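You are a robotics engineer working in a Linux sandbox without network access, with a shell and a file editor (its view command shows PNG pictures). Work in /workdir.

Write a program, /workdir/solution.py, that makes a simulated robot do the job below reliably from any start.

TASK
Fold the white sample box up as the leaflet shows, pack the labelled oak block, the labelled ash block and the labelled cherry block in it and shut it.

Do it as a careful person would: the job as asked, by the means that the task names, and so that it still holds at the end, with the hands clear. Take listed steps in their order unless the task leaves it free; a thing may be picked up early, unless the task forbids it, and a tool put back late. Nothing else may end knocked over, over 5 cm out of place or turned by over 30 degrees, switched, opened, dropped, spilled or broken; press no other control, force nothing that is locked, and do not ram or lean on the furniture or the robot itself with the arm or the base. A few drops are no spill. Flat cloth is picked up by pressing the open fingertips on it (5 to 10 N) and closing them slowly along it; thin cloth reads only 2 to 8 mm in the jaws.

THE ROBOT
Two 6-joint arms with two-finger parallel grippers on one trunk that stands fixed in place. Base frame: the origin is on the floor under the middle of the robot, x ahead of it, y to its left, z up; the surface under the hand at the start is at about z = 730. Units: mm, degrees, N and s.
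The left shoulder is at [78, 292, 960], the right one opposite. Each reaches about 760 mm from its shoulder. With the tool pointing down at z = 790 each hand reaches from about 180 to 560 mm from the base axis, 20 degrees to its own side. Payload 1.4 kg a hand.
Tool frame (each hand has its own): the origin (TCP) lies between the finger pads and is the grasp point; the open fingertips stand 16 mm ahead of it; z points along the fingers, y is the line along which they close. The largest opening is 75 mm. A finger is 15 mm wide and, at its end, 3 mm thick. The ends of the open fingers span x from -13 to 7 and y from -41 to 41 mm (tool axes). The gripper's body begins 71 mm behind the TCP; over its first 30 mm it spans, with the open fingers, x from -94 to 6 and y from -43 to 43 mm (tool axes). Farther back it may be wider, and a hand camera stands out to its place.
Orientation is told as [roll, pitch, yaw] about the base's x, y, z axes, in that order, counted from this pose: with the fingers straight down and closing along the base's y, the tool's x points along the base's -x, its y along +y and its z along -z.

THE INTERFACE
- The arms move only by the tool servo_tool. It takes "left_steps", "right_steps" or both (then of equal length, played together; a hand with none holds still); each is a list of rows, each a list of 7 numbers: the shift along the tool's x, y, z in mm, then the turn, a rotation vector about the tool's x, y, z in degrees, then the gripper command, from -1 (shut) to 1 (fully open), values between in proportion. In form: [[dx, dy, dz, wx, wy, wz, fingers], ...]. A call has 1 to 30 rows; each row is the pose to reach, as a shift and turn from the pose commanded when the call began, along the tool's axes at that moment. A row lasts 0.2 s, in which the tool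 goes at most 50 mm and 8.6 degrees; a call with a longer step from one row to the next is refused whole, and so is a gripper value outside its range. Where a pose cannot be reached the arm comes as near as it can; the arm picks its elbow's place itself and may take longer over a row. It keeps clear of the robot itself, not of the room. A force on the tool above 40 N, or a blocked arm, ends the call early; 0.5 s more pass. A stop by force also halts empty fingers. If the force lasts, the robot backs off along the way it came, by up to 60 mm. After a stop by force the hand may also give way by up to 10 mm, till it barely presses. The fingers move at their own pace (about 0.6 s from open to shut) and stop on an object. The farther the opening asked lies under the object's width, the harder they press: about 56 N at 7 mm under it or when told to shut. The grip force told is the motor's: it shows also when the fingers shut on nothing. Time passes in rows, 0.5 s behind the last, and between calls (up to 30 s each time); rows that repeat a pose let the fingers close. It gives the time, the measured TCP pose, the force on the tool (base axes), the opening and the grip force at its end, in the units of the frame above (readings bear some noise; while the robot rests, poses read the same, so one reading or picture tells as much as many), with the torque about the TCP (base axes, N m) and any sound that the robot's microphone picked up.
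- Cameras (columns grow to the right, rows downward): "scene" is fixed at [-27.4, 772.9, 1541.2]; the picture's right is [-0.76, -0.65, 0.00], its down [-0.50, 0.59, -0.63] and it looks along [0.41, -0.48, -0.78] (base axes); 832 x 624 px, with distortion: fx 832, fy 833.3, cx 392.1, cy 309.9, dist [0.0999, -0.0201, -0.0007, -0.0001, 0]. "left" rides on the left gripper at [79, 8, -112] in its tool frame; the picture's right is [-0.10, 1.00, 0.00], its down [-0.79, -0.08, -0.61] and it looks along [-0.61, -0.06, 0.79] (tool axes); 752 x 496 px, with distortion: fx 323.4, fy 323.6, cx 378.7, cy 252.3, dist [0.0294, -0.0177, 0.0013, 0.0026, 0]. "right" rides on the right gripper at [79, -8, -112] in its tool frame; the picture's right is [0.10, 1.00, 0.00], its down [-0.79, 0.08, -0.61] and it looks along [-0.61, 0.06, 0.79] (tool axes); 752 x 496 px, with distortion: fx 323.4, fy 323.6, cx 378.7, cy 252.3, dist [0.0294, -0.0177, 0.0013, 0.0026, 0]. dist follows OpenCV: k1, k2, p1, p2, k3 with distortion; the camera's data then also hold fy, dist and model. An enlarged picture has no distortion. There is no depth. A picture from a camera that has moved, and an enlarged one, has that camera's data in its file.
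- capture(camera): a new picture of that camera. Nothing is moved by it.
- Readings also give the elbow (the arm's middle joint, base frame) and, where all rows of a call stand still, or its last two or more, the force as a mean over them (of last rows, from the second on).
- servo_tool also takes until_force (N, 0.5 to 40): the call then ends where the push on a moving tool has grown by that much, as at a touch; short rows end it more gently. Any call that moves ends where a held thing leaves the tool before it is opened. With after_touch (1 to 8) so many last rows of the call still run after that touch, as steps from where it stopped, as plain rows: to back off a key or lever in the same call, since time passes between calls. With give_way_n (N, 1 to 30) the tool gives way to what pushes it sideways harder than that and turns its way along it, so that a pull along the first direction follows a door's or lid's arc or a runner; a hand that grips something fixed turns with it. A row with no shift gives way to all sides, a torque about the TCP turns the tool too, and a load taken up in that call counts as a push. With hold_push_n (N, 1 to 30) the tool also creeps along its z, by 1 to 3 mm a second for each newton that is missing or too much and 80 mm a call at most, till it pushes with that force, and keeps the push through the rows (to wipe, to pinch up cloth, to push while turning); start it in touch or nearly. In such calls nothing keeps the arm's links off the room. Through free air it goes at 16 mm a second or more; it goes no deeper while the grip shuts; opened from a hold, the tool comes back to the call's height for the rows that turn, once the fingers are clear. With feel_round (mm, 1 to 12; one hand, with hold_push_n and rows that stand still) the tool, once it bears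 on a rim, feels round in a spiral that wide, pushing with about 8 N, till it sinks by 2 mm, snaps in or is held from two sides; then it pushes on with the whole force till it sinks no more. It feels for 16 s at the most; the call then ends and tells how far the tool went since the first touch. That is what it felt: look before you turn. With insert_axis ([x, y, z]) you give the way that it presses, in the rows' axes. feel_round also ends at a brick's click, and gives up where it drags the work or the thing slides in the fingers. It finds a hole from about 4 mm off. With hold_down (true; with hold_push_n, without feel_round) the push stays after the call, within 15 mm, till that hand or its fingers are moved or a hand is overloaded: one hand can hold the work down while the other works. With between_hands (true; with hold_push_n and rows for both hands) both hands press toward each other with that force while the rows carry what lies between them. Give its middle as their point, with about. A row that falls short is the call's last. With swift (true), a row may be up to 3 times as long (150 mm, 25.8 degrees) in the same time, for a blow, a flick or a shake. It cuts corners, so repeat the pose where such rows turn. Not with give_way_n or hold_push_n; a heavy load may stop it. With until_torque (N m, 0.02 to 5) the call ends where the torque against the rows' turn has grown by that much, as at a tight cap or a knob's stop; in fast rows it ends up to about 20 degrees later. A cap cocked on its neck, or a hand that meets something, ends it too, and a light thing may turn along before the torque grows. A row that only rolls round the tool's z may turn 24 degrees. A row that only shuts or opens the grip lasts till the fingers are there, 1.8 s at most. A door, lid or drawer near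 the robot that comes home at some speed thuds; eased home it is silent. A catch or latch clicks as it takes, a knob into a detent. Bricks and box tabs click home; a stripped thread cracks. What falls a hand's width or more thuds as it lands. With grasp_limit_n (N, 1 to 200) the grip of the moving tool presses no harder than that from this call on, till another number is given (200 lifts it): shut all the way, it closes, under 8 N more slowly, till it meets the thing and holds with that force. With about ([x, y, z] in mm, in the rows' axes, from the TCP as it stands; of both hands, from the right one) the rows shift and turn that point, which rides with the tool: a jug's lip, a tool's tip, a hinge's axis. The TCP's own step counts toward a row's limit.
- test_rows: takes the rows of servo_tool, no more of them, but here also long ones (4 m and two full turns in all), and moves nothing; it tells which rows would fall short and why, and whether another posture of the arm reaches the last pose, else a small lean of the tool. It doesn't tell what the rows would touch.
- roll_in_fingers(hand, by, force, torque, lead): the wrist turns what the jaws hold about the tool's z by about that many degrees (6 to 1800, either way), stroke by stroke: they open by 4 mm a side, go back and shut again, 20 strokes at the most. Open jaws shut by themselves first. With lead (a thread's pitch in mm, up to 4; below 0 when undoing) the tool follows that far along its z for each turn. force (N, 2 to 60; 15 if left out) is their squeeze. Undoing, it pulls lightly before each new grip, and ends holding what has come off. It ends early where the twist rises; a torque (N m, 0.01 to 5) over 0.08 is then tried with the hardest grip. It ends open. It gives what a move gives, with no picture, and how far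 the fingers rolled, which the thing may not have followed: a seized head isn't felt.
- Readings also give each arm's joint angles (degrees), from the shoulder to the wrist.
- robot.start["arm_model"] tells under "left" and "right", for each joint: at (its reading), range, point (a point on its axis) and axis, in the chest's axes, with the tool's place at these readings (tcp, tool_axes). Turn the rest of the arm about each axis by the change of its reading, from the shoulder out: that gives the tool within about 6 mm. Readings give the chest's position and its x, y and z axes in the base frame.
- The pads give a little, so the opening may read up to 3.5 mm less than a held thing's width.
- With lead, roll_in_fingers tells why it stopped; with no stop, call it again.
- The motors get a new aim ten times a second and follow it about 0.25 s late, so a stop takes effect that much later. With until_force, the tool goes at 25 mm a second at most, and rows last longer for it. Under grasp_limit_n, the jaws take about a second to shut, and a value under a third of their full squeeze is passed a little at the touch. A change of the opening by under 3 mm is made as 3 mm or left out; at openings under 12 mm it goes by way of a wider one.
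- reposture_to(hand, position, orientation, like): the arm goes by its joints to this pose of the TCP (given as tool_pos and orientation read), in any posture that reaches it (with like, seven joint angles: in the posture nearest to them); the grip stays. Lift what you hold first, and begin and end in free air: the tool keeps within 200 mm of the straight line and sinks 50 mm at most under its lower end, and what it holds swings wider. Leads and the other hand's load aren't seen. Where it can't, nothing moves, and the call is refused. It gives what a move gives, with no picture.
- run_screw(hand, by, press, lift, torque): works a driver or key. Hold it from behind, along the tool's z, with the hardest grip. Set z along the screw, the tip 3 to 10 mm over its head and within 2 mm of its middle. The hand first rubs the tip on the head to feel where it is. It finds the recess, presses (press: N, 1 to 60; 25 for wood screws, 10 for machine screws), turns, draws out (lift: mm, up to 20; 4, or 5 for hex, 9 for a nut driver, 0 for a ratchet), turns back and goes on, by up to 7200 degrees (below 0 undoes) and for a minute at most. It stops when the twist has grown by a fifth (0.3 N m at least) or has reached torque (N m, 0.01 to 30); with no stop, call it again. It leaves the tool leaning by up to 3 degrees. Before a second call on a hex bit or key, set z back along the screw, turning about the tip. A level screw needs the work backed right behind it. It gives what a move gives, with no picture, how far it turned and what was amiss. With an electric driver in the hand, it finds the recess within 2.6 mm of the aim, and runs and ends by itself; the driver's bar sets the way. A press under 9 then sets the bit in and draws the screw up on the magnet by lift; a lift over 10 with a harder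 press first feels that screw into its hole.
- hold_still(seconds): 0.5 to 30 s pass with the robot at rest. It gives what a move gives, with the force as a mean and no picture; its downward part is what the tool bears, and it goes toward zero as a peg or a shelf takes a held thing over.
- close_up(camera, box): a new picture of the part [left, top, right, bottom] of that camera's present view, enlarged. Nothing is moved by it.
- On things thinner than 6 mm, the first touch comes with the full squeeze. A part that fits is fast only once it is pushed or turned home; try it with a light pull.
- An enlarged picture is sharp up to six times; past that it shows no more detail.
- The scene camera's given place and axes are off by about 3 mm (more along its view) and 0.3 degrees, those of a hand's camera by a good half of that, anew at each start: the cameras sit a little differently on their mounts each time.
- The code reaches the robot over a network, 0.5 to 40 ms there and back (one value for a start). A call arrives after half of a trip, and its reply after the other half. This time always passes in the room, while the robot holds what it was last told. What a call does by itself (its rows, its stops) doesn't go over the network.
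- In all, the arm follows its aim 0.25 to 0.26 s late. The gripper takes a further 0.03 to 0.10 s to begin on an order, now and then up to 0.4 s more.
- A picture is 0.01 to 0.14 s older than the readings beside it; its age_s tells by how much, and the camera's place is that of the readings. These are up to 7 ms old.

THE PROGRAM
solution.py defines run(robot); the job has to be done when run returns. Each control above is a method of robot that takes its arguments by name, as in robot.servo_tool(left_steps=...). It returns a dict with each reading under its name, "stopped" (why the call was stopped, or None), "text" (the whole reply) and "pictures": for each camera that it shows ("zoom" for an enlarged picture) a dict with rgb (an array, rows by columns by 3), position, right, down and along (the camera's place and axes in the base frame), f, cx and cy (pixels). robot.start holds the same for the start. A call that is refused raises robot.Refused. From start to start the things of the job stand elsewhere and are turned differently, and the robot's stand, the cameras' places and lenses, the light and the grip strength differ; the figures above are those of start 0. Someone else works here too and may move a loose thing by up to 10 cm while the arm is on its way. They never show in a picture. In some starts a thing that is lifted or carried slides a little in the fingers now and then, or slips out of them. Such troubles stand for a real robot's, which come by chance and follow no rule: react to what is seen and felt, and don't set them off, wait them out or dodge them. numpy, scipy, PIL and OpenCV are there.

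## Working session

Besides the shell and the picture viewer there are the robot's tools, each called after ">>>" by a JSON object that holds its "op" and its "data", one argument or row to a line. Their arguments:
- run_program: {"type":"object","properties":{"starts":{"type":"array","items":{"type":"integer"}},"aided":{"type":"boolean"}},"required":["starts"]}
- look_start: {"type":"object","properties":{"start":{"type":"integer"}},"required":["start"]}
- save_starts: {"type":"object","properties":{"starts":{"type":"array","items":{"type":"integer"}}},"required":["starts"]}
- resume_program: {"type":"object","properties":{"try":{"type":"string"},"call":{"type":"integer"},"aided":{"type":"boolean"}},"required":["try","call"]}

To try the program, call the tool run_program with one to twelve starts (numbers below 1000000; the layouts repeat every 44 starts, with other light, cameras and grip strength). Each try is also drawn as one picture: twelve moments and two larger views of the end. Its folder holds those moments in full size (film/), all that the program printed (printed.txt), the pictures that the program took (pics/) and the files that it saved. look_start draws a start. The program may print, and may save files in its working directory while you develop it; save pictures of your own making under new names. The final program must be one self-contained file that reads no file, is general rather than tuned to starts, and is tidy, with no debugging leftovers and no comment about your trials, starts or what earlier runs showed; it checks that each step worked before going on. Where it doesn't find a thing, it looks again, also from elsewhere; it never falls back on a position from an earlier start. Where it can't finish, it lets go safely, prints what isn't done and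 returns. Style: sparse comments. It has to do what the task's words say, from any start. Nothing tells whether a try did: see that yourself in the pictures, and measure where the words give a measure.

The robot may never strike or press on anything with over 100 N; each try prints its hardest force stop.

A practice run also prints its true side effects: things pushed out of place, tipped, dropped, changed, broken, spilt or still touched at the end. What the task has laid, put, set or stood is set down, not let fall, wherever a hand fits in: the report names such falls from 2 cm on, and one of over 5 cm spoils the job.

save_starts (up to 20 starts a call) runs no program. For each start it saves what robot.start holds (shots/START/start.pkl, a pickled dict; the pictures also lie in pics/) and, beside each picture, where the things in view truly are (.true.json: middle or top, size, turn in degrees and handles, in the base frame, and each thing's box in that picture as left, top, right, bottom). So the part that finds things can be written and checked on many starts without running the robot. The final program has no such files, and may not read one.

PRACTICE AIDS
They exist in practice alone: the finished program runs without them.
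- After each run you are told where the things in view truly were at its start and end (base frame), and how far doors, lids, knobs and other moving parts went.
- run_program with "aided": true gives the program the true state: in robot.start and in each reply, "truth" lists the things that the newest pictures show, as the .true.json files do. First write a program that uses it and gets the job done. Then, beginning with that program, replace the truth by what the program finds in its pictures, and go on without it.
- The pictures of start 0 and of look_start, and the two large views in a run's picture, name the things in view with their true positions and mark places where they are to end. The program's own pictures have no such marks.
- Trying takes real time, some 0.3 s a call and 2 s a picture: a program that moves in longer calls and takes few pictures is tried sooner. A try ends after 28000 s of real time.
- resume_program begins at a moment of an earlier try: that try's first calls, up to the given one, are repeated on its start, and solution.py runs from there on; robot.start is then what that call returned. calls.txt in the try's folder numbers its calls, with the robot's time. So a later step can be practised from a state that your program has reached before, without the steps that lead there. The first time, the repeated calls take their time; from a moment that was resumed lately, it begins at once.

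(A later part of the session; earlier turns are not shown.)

```bash
cd /workdir && wc -l src/*.py tools/*
```

```text
   195 src/cell.py
   356 src/core.py
    81 src/dbg.py
    94 src/dev0.py
    39 src/dev1.py
    91 src/find.py
   484 src/fold.py
   195 src/lid.py
    24 src/main.py
    80 src/model.py
   181 src/pack.py
   365 src/place.py
   186 src/plan.py
   327 src/see.py
    17 tools/brief.py
    46 tools/cal1.py
    40 tools/cal2.py
     3 tools/dry.sh
     8 tools/env.py
    42 tools/fake.py
     5 tools/fakes.sh
    23 tools/id1.py
    10 tools/jl.py
     4 tools/last.sh
    18 tools/lead.py
     7 tools/maps.py
     6 tools/mk.sh
    14 tools/mont.py
    13 tools/noise.py
     7 tools/pics.py
     3 tools/pr.sh
    17 tools/probe.py
    30 tools/probe2.py
    25 tools/rect.py
     9 tools/rows.py
    13 tools/summ.py
    15 tools/top.py
    23 tools/v0.py
  3096 total
```

```bash
cd /workdir && cat src/fold.py
```

```text
# ---------------------------------------------------------------- folding

# name: the crease's middle, the way out, the flap's width, and how far along the crease a hand may work
FLAPS = {'side+': ((96.5, 0), (1, 0), 47.0, 60), 'side-': ((-96.5, 0), (-1, 0), 47.0, 60),
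         'wing+': ((92.2, 230), (1, 0), 39.5, 30), 'wing-': ((-92.2, 230), (-1, 0), 39.5, 30),
         'tuck': ((0, 297.2), (0, 1), 39.1, 50),
         'front': ((0, -86.5), (0, -1), 99.5, 15), 'inner': ((0, -141.4), (0, -1), 44.6, 15)}


class Flap(Work):
    """Jaws across a crease whose flap lies on the table, the outer pad on the flap."""

    def __init__(self, cell, arm, name, shift, flip, lean, tilt):
        super().__init__(cell, arm, shift, flip, lean, tilt)
        crease, out, self.length, _ = FLAPS[name]
        self.name, self.out, self.lean, self.tilt = name, vec(*out, 0), lean, tilt
        self.axis = np.cross(UP, self.out)
        self.crease = vec(*crease, 0) + shift * self.axis
        self.R = leaning(np.degrees(np.arctan2(out[1], out[0])) + 90 * flip, lean)
        self.outer = np.sign(self.out @ self.R[:, 1])
        self.cost = abs(lean) / 3 + abs(shift) / 25

    @classmethod
    def ways(cls, cell, name, leans=(0,), tilts=(0,), span=None):
        span = span or FLAPS[name][3]
        return [cls(cell, arm, name, shift, flip, lean, tilt) for arm in cell.arms.values()
                for shift in np.linspace(-span, span, 5 if span > 30 else 3) for flip in (1, -1) for lean in leans for tilt in tilts]

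    def aim(self, reach, height, tilt, width, push=0.0, lift=0.0, finger=1):
        """The outer (or inner) fingertip `reach` beyond the crease, the tool leaning outward by `tilt`."""
        at = sole(self.lean) + vec(0, finger * self.outer * width / 2, 0)
        pose = placed(self.crease + self.out * reach + UP * height, rv(self.axis * tilt) @ self.R, at)
        return Aim(pose, UP * lift - self.out * push, at, width)

    def tip(self, finger=1):
        p = self.where(sole(self.lean) + vec(0, finger * self.outer * self.arm.read('opening') / 2, 0)) - self.crease
        return p @ self.out, p[2]

    def off_line(self, spots):
        return np.abs((spots - self.crease) @ self.axis)


class Pinch(Flap):
    """Squeezes the flap's edge against the inner finger's foothold and tips it up, so that it stays ajar."""
    PRESS, WIDTH, WIDEST, TILT, SHARE = 19.5, 66.0, 75.0, 19.0, 0.85

    def __init__(self, *manner):
        super().__init__(*manner)
        self.ajar, self.level, self.wide = max(0, self.cell.angles[self.name]), 0.0, self.WIDTH + 8
        self.inset = min(self.WIDTH - self.length * cos(self.ajar), 42)

    def straddle(self, inset, tilt, width, press=0.0, share=1.0, opening=None):
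        """The inner finger stands `inset` behind the crease and bears that share of the press."""
        aim = self.aim(-inset, CARD, -tilt, width, finger=-1)
        at = aim.at * (1, 2 * share - 1, 1)
        return pressing(aim._replace(at=at, opening=width if opening is None else opening), press)

    def flat(self, width, press, opening=None):
        return self.straddle(self.inset, self.level - np.degrees(CARD / width), width, press, self.SHARE, opening)

    def land(self):
        """Sets one fingertip on the card and the other on the table, and feels how level the jaws are."""
        self.touch(self.straddle(self.inset, -np.degrees(CARD / self.wide), self.wide, share=0.5), 12)
        self.level = np.degrees((self.tip()[1] - self.tip(-1)[1] + CARD) / self.wide)
        self.go(self.flat(self.wide, self.PRESS))

    def outline(self):
        return [lifted(self.straddle(self.inset, 0, self.wide), 45), self.straddle(self.inset, -3, self.wide, self.PRESS),
                self.straddle(self.inset, self.TILT + 1, self.WIDTH - 5, self.PRESS)]

    def run(self):
        L, ajar, press = self.length, self.ajar, self.PRESS
        self.land()
        self.go(self.flat(self.WIDTH, press, 0), hold=9, grasp_limit_n=12.5)
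        told(self, 'shut')  #D
        if self.arm.read('opening') > self.WIDEST:
            self.inset -= self.arm.read('opening') - self.WIDEST + 2
            self.go(self.flat(self.WIDEST - 2, 7, self.WIDEST - 3), hold=4)
            self.go(self.flat(self.WIDEST - 2, press, self.WIDEST - 3))
            told(self, 'slid')  #D
        held, foot, aims, tilt = self.arm.read('opening'), -self.tip(-1)[0], [], 0.0
        for angle in np.arange(ajar + 3, 90, 3):
            reach = held + L * (cos(angle) - cos(ajar)) + 1.5 * (sin(angle) - sin(ajar))
            height = L * sin(angle) - 1.5
            tilt = np.degrees(np.arctan2(height, reach) - np.arcsin(min(1, (L * sin(ajar) + 1.5) / np.hypot(reach, height))))
            aim = self.straddle(foot, self.level + tilt, reach * cos(tilt) + height * sin(tilt), press,
                                min(1, self.SHARE + (angle - ajar) / 20), 0)
            # A crease sets only with time, and the edge may slip off before the end.
            aims += [aim._replace(force=aim.force - 3 * self.out * min(1, (tilt + 3) / 15))] * (4 if angle > 17 else 1)
            if tilt > self.TILT:
                break
        if held > L - 4:
            self.go(*aims, hold=7)
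            told(self, 'top', True)  #D
            self.go(self.straddle(foot + 1, tilt, min(75, self.arm.read('opening') + 10), 8),
                    self.straddle(foot + 1, tilt / 2, self.wide - 2, 5))
        clear = self.straddle(foot + 1, 0, self.wide)
        self.go(pressing(clear, 3), lifted(clear, 6), lifted(self.straddle(foot - 8, 0, self.wide), 55))


class FrontPinch(Pinch):
    """The inner finger has to stand on the narrow wall top, or two creases share the bend and both spring back."""
    WIDTH, WIDEST, TILT = 54.0, 49.0, 33.0


class Nip(Pinch):
    """Shuts the jaws on a flap that is ajar: its edge stays on the outer pad while the hand rises with it."""
    PRESS, OVER, SLANT = 12.0, 110.0, 4.0

    def holding(self, angle, width, press=1.0):
        L, tilt = self.length, min(self.SLANT, 90 - angle)
        edge = vec(L * cos(angle) + 1.5 * sin(angle), 1.5 + L * sin(angle) - 1.5 * cos(angle))
        aim = self.aim(*(edge - L * sin(self.ajar) * vec(sin(tilt), cos(tilt))), tilt - self.level, width or CARD)
        return pressing(aim._replace(at=aim.at * (1, 0, 1), opening=width), press)

    def outline(self):
        return super().outline()[:2] + [self.holding(self.OVER, 0)]

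    def run(self):
        reach, angles = self.length * cos(self.ajar), np.arange(self.ajar, 90 - self.SLANT)
        widths = (self.length * sin(self.ajar) * cos(angles + self.SLANT) + CARD) / sin(angles + self.SLANT)
        self.land()
        self.go(self.flat(self.WIDTH, self.PRESS, self.WIDTH - 1), hold=2, grasp_limit_n=200)
        aims = [self.holding(self.ajar, width, 9) for width in np.linspace(61, reach, int((61 - reach) / 4) + 2)]
        for width in np.linspace(reach, 13, max(2, int((reach - 13) / 3.2) + 1))[1:]:
            angle = np.interp(-width, -widths, angles)
            aims += [self.holding(angle, width, np.interp(angle, (15, 40), (6, 2.5)))] * 2
        self.go(*aims, hold=1)
        self.go(*[self.holding(a, 0) for a in np.linspace(min(angle + 12, 90), 90, 6)], grasp_limit_n=50)
        self.go(*[self.holding(a, 0) for a in np.linspace(90, self.OVER, 4)], hold=17)
        told(self, 'over', True)  #D
        loose = self.holding(85, 0, 0)._replace(opening=50.0)
        self.go(self.holding(85, 0, 0))
        self.go(loose, loose, lifted(loose, 45), grasp_limit_n=200)


class Hook(Flap):
    """Lays a flap that stands half upright almost flat on its panel, so that it springs back upright."""
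    MOMENT, OVER = 200.0, 172.0  # N mm that a crease takes; degrees

    def behind(self, angle, moment=0.0):
        r = self.length - 16
        return self.aim(r * cos(angle) + 1.5 * sin(angle), 1.5 + r * sin(angle) - 1.5 * cos(angle), 5, 30,
                        moment / r * sin(angle), moment / r * cos(angle))

    def strain(self, spots):
        return self.off_line(spots) / 25

    def edge(self, gap):
        angle = self.cell.angles[self.name]
        return self.aim(self.length * cos(angle) + 18 * sin(self.tilt) + gap, self.length * sin(angle) - 18, self.tilt, 60)

    def outline(self):
        return [lifted(self.edge(12), 45), self.edge(12), self.behind(90, 200), self.behind(160, 300)]

    def run(self):
        ajar, over = self.cell.angles[self.name], self.OVER
        self.stand(self.edge(12), 0)
        self.go(self.edge(0), *[self.behind(angle, self.MOMENT * np.clip((angle - ajar) / (ajar + 15), 0, 1))
                                for angle in np.linspace(max(70, ajar + 10), over - 15, 6)], self.behind(over, 1.4 * self.MOMENT))
        self.cell.wait(5)
        told(self, 'over', True)  #D
        self.go(*[self.behind(a, m) for a, m in zip(np.linspace(over, 80, 5)[1:], self.MOMENT * vec(0.5, 0.2, 0, 0))],
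                self.aim(22, self.length - 16, 5, 30), self.aim(22, 75, 5, 30), step=15)


class Tilt(Wall):
    """Bends a side that stands half upright inward, as far as its ears allow."""
    OVER = 144.0

    def outline(self):
        return super().outline() + [self.aim(118), self.aim(self.OVER)]

    def run(self):
        self.take()
        self.go(*[pressing(self.aim(angle), 2) for angle in np.linspace(90, self.OVER, 10)[1:]], hold=2)
        self.cell.wait(5)
        told(self, 'over', True)  #D
        self.go(*map(self.aim, np.linspace(self.OVER, 96, 7)[1:]))
        self.leave()


def chain(front, top, inner, back=0.0):
    """Reach and height of the front wall's top and of a point `back` from the inner wall's edge, and that wall's slope."""
    slopes = np.cumsum((front, top, inner))
    points = np.cumsum(vec(48.2, 6.7, 44.6 - back)[:, None] * np.c_[cos(slopes), sin(slopes)], 0) + (0, 1.5)
    return points[0], points[2] + 1.5 * vec(sin(slopes[2]), -cos(slopes[2])), slopes[2]


class Raise(Flap):
    """Hooks the front wall up by its far edge, grasps it as deep as the wall top and creases that."""

    def riding(self, front, top, inner, push=0.0, gap=0.0):
        _, edge, slope = chain(front, top, inner)
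        tip = edge - np.clip(chain(*self.rest())[1][1], 6, 15) * vec(sin(self.tilt), cos(self.tilt))
        lift = np.clip(min(200, 12 * slope) - push * edge[1], 0, 200) / edge[0] * (push > 0)
        return self.aim(tip[0] + gap, max(tip[1], 0), self.tilt, 30, push, lift)

    def grasped(self, front, top, opening=0.0, depth=53.0):
        _, tip, slope = chain(front, top, 0, depth)
        return self.aim(*tip, 90 - slope, max(opening, 3))._replace(opening=opening)

    def strain(self, spots):
        return self.off_line(spots) / 25

    def rest(self):
        return vec(*(max(0, self.cell.angles[name]) for name in family('front')))

    def outline(self):
        start = self.riding(*self.rest(), gap=11)
        return [lifted(start, 40), start, self.riding(22, 14, 26, 4), self.grasped(44, 18, 14), pressing(self.grasped(6, 100), 9)]

    def run(self):
        rest = self.rest()
        start = self.riding(*rest, gap=11)
        press = 3.0 * (apply(start.pose, start.at)[2] < 2)
        (self.touch if press else self.stand)(start, 2 * press)
        self.go(pressing(self.riding(*rest), press, -2 * self.out), pressing(self.riding(*rest), press, -5.5 * self.out), step=4)
        told(self, 'edge')  #D
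        way = (((0, 3, 8), 6), ((1, 6, 11), 6), ((5, 9, 16), 5.5), ((12, 12, 21), 4.5), ((22, 14, 25), 3.7), ((34, 14, 25), 3.2))
        self.go(*[self.riding(*np.maximum(rest, state), push) for state, push in way], step=8)
        told(self, 'up', True)  #D
        self.go(self.grasped(42, 26, 16, 25)._replace(force=-3 * self.out), self.grasped(44, 18, 14, 54)._replace(force=-3 * self.out),
                step=8, ease=True)
        self.arm.grip(0.0, hold=3, grasp_limit_n=50)
        told(self, 'grasp', True)  #D
        if self.arm.read('opening') < 1.2:
            raise Trouble('the front wall is not in the jaws')
        # A light grip lets the fingertips give way if they reach beyond the crease.
        self.go(pressing(self.grasped(40, 24), 3), hold=3, grasp_limit_n=14)
        self.go(*[pressing(self.grasped(*state), 9) for state in np.linspace((32, 36), (6, 100), 9)], hold=16)
        told(self, 'bent', True)  #D
        self.go(pressing(self.grasped(8, 80), 5), self.grasped(12, 56))
        loose = self.grasped(12, 56)._replace(opening=30.0)
        self.go(loose, loose, loose._replace(pose=backed(loose.pose, 70)), grasp_limit_n=200)


class Roll(Flap):
    """The inner fingertip stands the front up and takes the inner wall over and down; then the jaws squeeze it home."""
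    MOMENT = 220.0

    def behind(self, front, bend, off=0.0, load=1.0):
        top = min(0.8 * bend, 90)
        end, edge, slope = chain(front, top, bend - top)
        slope = max(slope, 95)
        bite = np.interp(slope, (100, 140, 180), (22, 14, 11))
        tip = edge - bite * vec(cos(slope), sin(slope)) + (2 * max(sin(slope), 0), 0) + off * vec(sin(slope), -cos(slope))
        if front < 90:
            push, lift = load * self.MOMENT * tip[::-1] / (tip @ tip)
        else:
            push, lift = np.linalg.solve(vec(tip, tip - end)[:, ::-1], self.MOMENT * vec(1.2, np.interp(bend, (55, 80), (0.6, 1))))
        width = max(14, end[0] - tip[0] + np.interp(slope, (110, 150), (0, 16)))
        return self.aim(*tip, np.interp(slope, (130, 200), (self.tilt, 0)), width, push, lift, finger=-1)

    def strain(self, spots):
        return self.off_line(spots) / 12

    def rest(self):
        return self.cell.angles['front'], bend_of(self.cell.angles, 'inner')

    def squeeze(self, width, press=0.0, opening=None, tilt=0.0):
        return pressing(self.aim(1.5, 14, tilt, width), press)._replace(opening=width if opening is None else opening)

    def outline(self):
        start = self.behind(*self.rest(), 14, 0)
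        return [lifted(start, 50), start, self.behind(70, 60), self.behind(90, 100), self.squeeze(40, 6), self.squeeze(10, 12)]

    def perform(self, hold, ridge):
        super().perform(hold)
        seated = 5 < self.arm.read('opening') < 11 and self.seat(ridge)
        self.go(self.squeeze(10, 0, 0))
        self.go(self.squeeze(10, 0, 24 if seated else 75), hold=2, grasp_limit_n=200)
        told(self, 'open', True)  #D
        retreat(self.cell, self.arm, 70)

    def roll(self, front, bend):
        self.go(self.behind(front, bend, 14, 0), step=15, ease=True)
        self.arm.settle()
        self.go(self.behind(front, bend, 0, 0), step=8)
        way = [*np.linspace((front + 8, bend + 14), (88, bend + 22), 6), *[(90, a) for a in range(66, 140, 12) if a > bend + 26]]
        self.follow(*[self.behind(*state) for state in way])
        told(self, 'rolled', True)  #D
        self.go(self.aim(-28, 22, 0, 34, 0, -8, finger=-1), self.squeeze(24, 6), self.squeeze(18, 2), step=4, grasp_limit_n=200)

    def run(self):
        self.roll(*self.rest())
        for tilt in (0, 0, -3, 3, -3, 0, -6, 4, -6, 0):
            self.go(self.squeeze(10, -2, 0, tilt), hold=6)
            told(self, 'hard')  #D
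            if self.arm.read('opening') < 11:
                break
        self.go(self.squeeze(10, 2, 0))

    def seat(self, ridge):
        """The other hand presses on the wall top while the pads, under a light grip, drag the tabs into their slots."""
        cell, presser = self.cell, Work(self.cell, self.cell.other(self.arm))
        cell.angles.update(LATCHED)
        presser.arm.opening = ridge.opening
        travel(cell, presser.arm, cell.box @ lifted(ridge, 30).pose)
        presser.sight()
        told(self, 'held', True)  #D
        presser.stand(ridge, -ridge.force[2])
        told(self, 'ridge', True); note('   presser', presser.where(ridge.at), presser.arm.read('force'))  #D
        self.go(self.squeeze(10, 2, 0), hold=6, grasp_limit_n=9)
        for press in (10, 14, 17, 20):
            if cell.heard.count('click') < 2:
                self.go(self.squeeze(10, press, 0), hold=4, step=2)
        told(self, 'down', True); note('   presser', presser.where(ridge.at), presser.arm.read('force'))  #D
        presser.step_off(ridge, 45)
        return cell.heard.count('click') > 1


class Reroll(Roll):
    """For an inner wall that has stuck half way home."""

    def outline(self):
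        return [lifted(self.astride(), 55), self.astride(), self.squeeze(40, 6), self.squeeze(10, 12)]

    def astride(self):
        return self.aim(14, 14, 0, 66)

    def roll(self, front, bend):
        self.go(self.astride(), step=15, ease=True)
        self.go(self.squeeze(40), self.squeeze(24, 4), self.squeeze(18, 2), step=4, grasp_limit_n=200)


def on_ridge():
    """Shut jaws whose ends lie across the wall top."""
    return Holds([Aim(placed((u, -82.5, 52), rv((0, tilt, 0)) @ leaning(heading, lean)), NONE, TIP, 0.0)
                  for u in (-72, -50, 50, 72) for heading in (-115, -90, -65, 65, 90, 115)
                  for lean in (-10, 0, 10) for tilt in range(-45, 46, 15)], 22.0, slice(-1, None), card_points(LATCHED, ['back']))


class Ear(Work):
    """Grasps an ear from above and turns it round the end of its side wall."""
    OVER = 154.0

    def __init__(self, cell, arm, name, flip, lean):
        super().__init__(cell, arm, flip, lean)
        self.name, self.cost = name, abs(lean) / 3
        self.signs = np.sign(PANELS[name][3][0] + (0,))
        self.R = leaning(90 * flip * self.signs[1], lean)

    @classmethod
    def ways(cls, cell, name):
        """Where the fingers' broad side faces the crease, they have to lean to clear the side wall."""
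        return [cls(cell, arm, name, *manner) for arm in cell.arms.values()
                for manner in ((1, 0), (1, -12), (1, 12), (1, 24), (-1, 24), (-1, 34))]

    def aim(self, angle, opening):
        grasp = placed(self.signs * (96.5, 83.2 + 38, 0) + 25 * UP, self.R)
        turn = about(self.signs * (96.5, 83.2, 0), UP * angle * self.signs[0] * self.signs[1])
        return Aim(turn @ grasp, NONE, TIP, opening)

    def astride(self, height):
        splay = 40 * cos(self.cell.angles[PANELS[self.name][0]])
        return moved(T(p=(self.signs[0] * splay, 0, height)), self.aim(self.cell.angles[self.name], 46))

    def strain(self, spots):
        return 400 / np.linalg.norm(spots - self.signs * (96.5, 83.2, 0), axis=1)

    def outline(self):
        start = self.cell.angles[self.name]
        return [self.astride(45), self.astride(0)] + [self.aim(max(a, start), 3) for a in (50, 100, self.OVER)]

    def run(self):
        start = self.cell.angles[self.name]
        self.go(self.astride(32), ease=True)
        self.arm.settle()
        self.go(self.astride(0), step=12, ease=True)
        self.go(self.aim(start, 18))
        self.arm.grip(0.0, grasp_limit_n=35)
        told(self, 'grasp')  #D
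        if self.arm.read('opening') < 1.2:
            raise Trouble('the ear is not in the jaws')
        self.go(*[self.aim(a, 0.0) for a in np.linspace(start, self.OVER, 12)[1:]], hold=22, turn=8)
        told(self, 'over', True)  #D
        self.go(*[self.aim(a, 0.0) for a in np.linspace(self.OVER, 92, 5)[1:]], turn=8)
        self.go(self.aim(92, 24), self.aim(92, 24), lifted(self.aim(92, 24), 50), step=15)


BASE_SPOTS = [(u, v) for u in (-25, 0, 25) for v in (-45, 0, 45)]
BACK_SPOTS = [(u, v) for u in (-25, 0, 25) for v in (25, 50, 65)]
EAR_SPOTS = BASE_SPOTS + [(-60, -165), (0, -165), (60, -165), (-40, 170), (40, 170)]
LATCHED = {'front': 90.0, 'top': 88.0, 'inner': 92.0, 'front ear+': 90.0, 'front ear-': 90.0, 'side+': 90.0, 'side-': 90.0}


def bend(cell, name, stroke, goal, least):
    """Works at a crease till it rests at the goal, or till some strokes have gained nothing."""
    cell.failures.clear()
    while cell.angles[name] < goal and cell.failures.total() < (8 if cell.angles[name] < least else 2):
        before = cell.angles[name]
        stroke(cell, name)
        if cell.angles[name] < before + 1.5:
            cell.failures[cell.chosen] += 1
    if cell.angles[name] < least:
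        raise Trouble('a flap keeps springing back')


def curling(cell, name):
    return Job(cell, (Pinch if cell.angles[name] < 11 else Nip).ways(cell, name), family(name))


def curl(cell, name):
    perform(cell, curling(cell, name), [name])


def side_stroke(cell, name):
    if cell.angles[name] < 48:
        curl(cell, name)
    else:
        perform(cell, Job(cell, Tilt.ways(cell, name, range(-45, 46, 15)), family(name)), family(name))


def ear_stroke(cell, name):
    moving, sweep = [name, PANELS[name][0]], [{name: a} for a in (0, 60, 100, 150)]
    perform(cell, Job(cell, Ear.ways(cell, name), moving, sweep, standing_on(EAR_SPOTS, 12.0)), moving, 6.0)


def tuck_stroke(cell, name):
    if cell.angles[name] < 44:
        curl(cell, name)
    else:
        perform(cell, Job(cell, Hook.ways(cell, name, (0, -10, 10), (22, 8)), [name], [{name: a} for a in (60, 100, 150)],
                          standing_on(BASE_SPOTS, 18.0)), [name])


def fold_sides(cell):
    for name in sorted(('side+', 'side-'), key=lambda name: -curling(cell, name).rate(cell.box).score):
        bend(cell, name, side_stroke, 76, 68)


def fold_ears(cell):
    for name in ('back ear+', 'front ear+', 'back ear-', 'front ear-'):
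        bend(cell, name, ear_stroke, 80, 62)


def square_sides(cell):
    for name in ('side+', 'side-'):
        if cell.angles[name] < 78:
            perform(cell, Job(cell, Wall.ways(cell, name, (-30, -15, 0, 15, 30)), family(name)), [name], 0.0)


def raise_front(cell):
    def raising():
        return Job(cell, Raise.ways(cell, 'front', (0, -10, 10), (14,)), moving, [{'front': 35, 'top': 16, 'inner': 30}],
                   standing_on(BACK_SPOTS, 14.0))
    moving = family('front')
    cell.failures.clear()
    while cell.failures.total() < 6:
        if cell.angles['front'] < 8:
            perform(cell, Both(Job(cell, FrontPinch.ways(cell, 'inner'), moving), raising()), ['inner'], 8.0)
        if perform(cell, raising(), ['front', 'inner']) and sum(cell.angles[name] for name in moving) > 35:
            return
        cell.failures[cell.chosen] += 1
    raise Trouble('the front wall keeps springing back')


def roll_front(cell):
    cell.failures.clear()
    cell.heard = ''
    while cell.failures.total() < 6:
        stuck = cell.angles['front'] > 75
        if stuck:
            cell.angles.update(top=50.0, inner=110.0)
        else:
            square_sides(cell)
        works = (Reroll if stuck else Roll).ways(cell, 'front', (0, -10, 10, -20, 20), (0, 8), 40)
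        perform(cell, Job(cell, works, family('front') + ['front ear+', 'front ear-'], [{'front': 85, 'top': 30, 'inner': 60}],
                          standing_on(BACK_SPOTS, 16.0), on_ridge()), ['front', 'inner'])
        if abs(cell.angles['front'] - 90) < 7 and cell.heard.count('click') > 1:
            cell.angles.update(LATCHED)
            cell.locked.update(LATCHED)
            return
        cell.failures[cell.chosen] += 1
    raise Trouble('the tabs stay out of their slots')


def fold_lid_flaps(cell):
    """The wings are left splayed: they hold the lid shut by bearing on the side walls."""
    for name in ('wing+', 'wing-'):
        bend(cell, name, curl, 48, 40)
    bend(cell, 'tuck', tuck_stroke, 93, 86)
```

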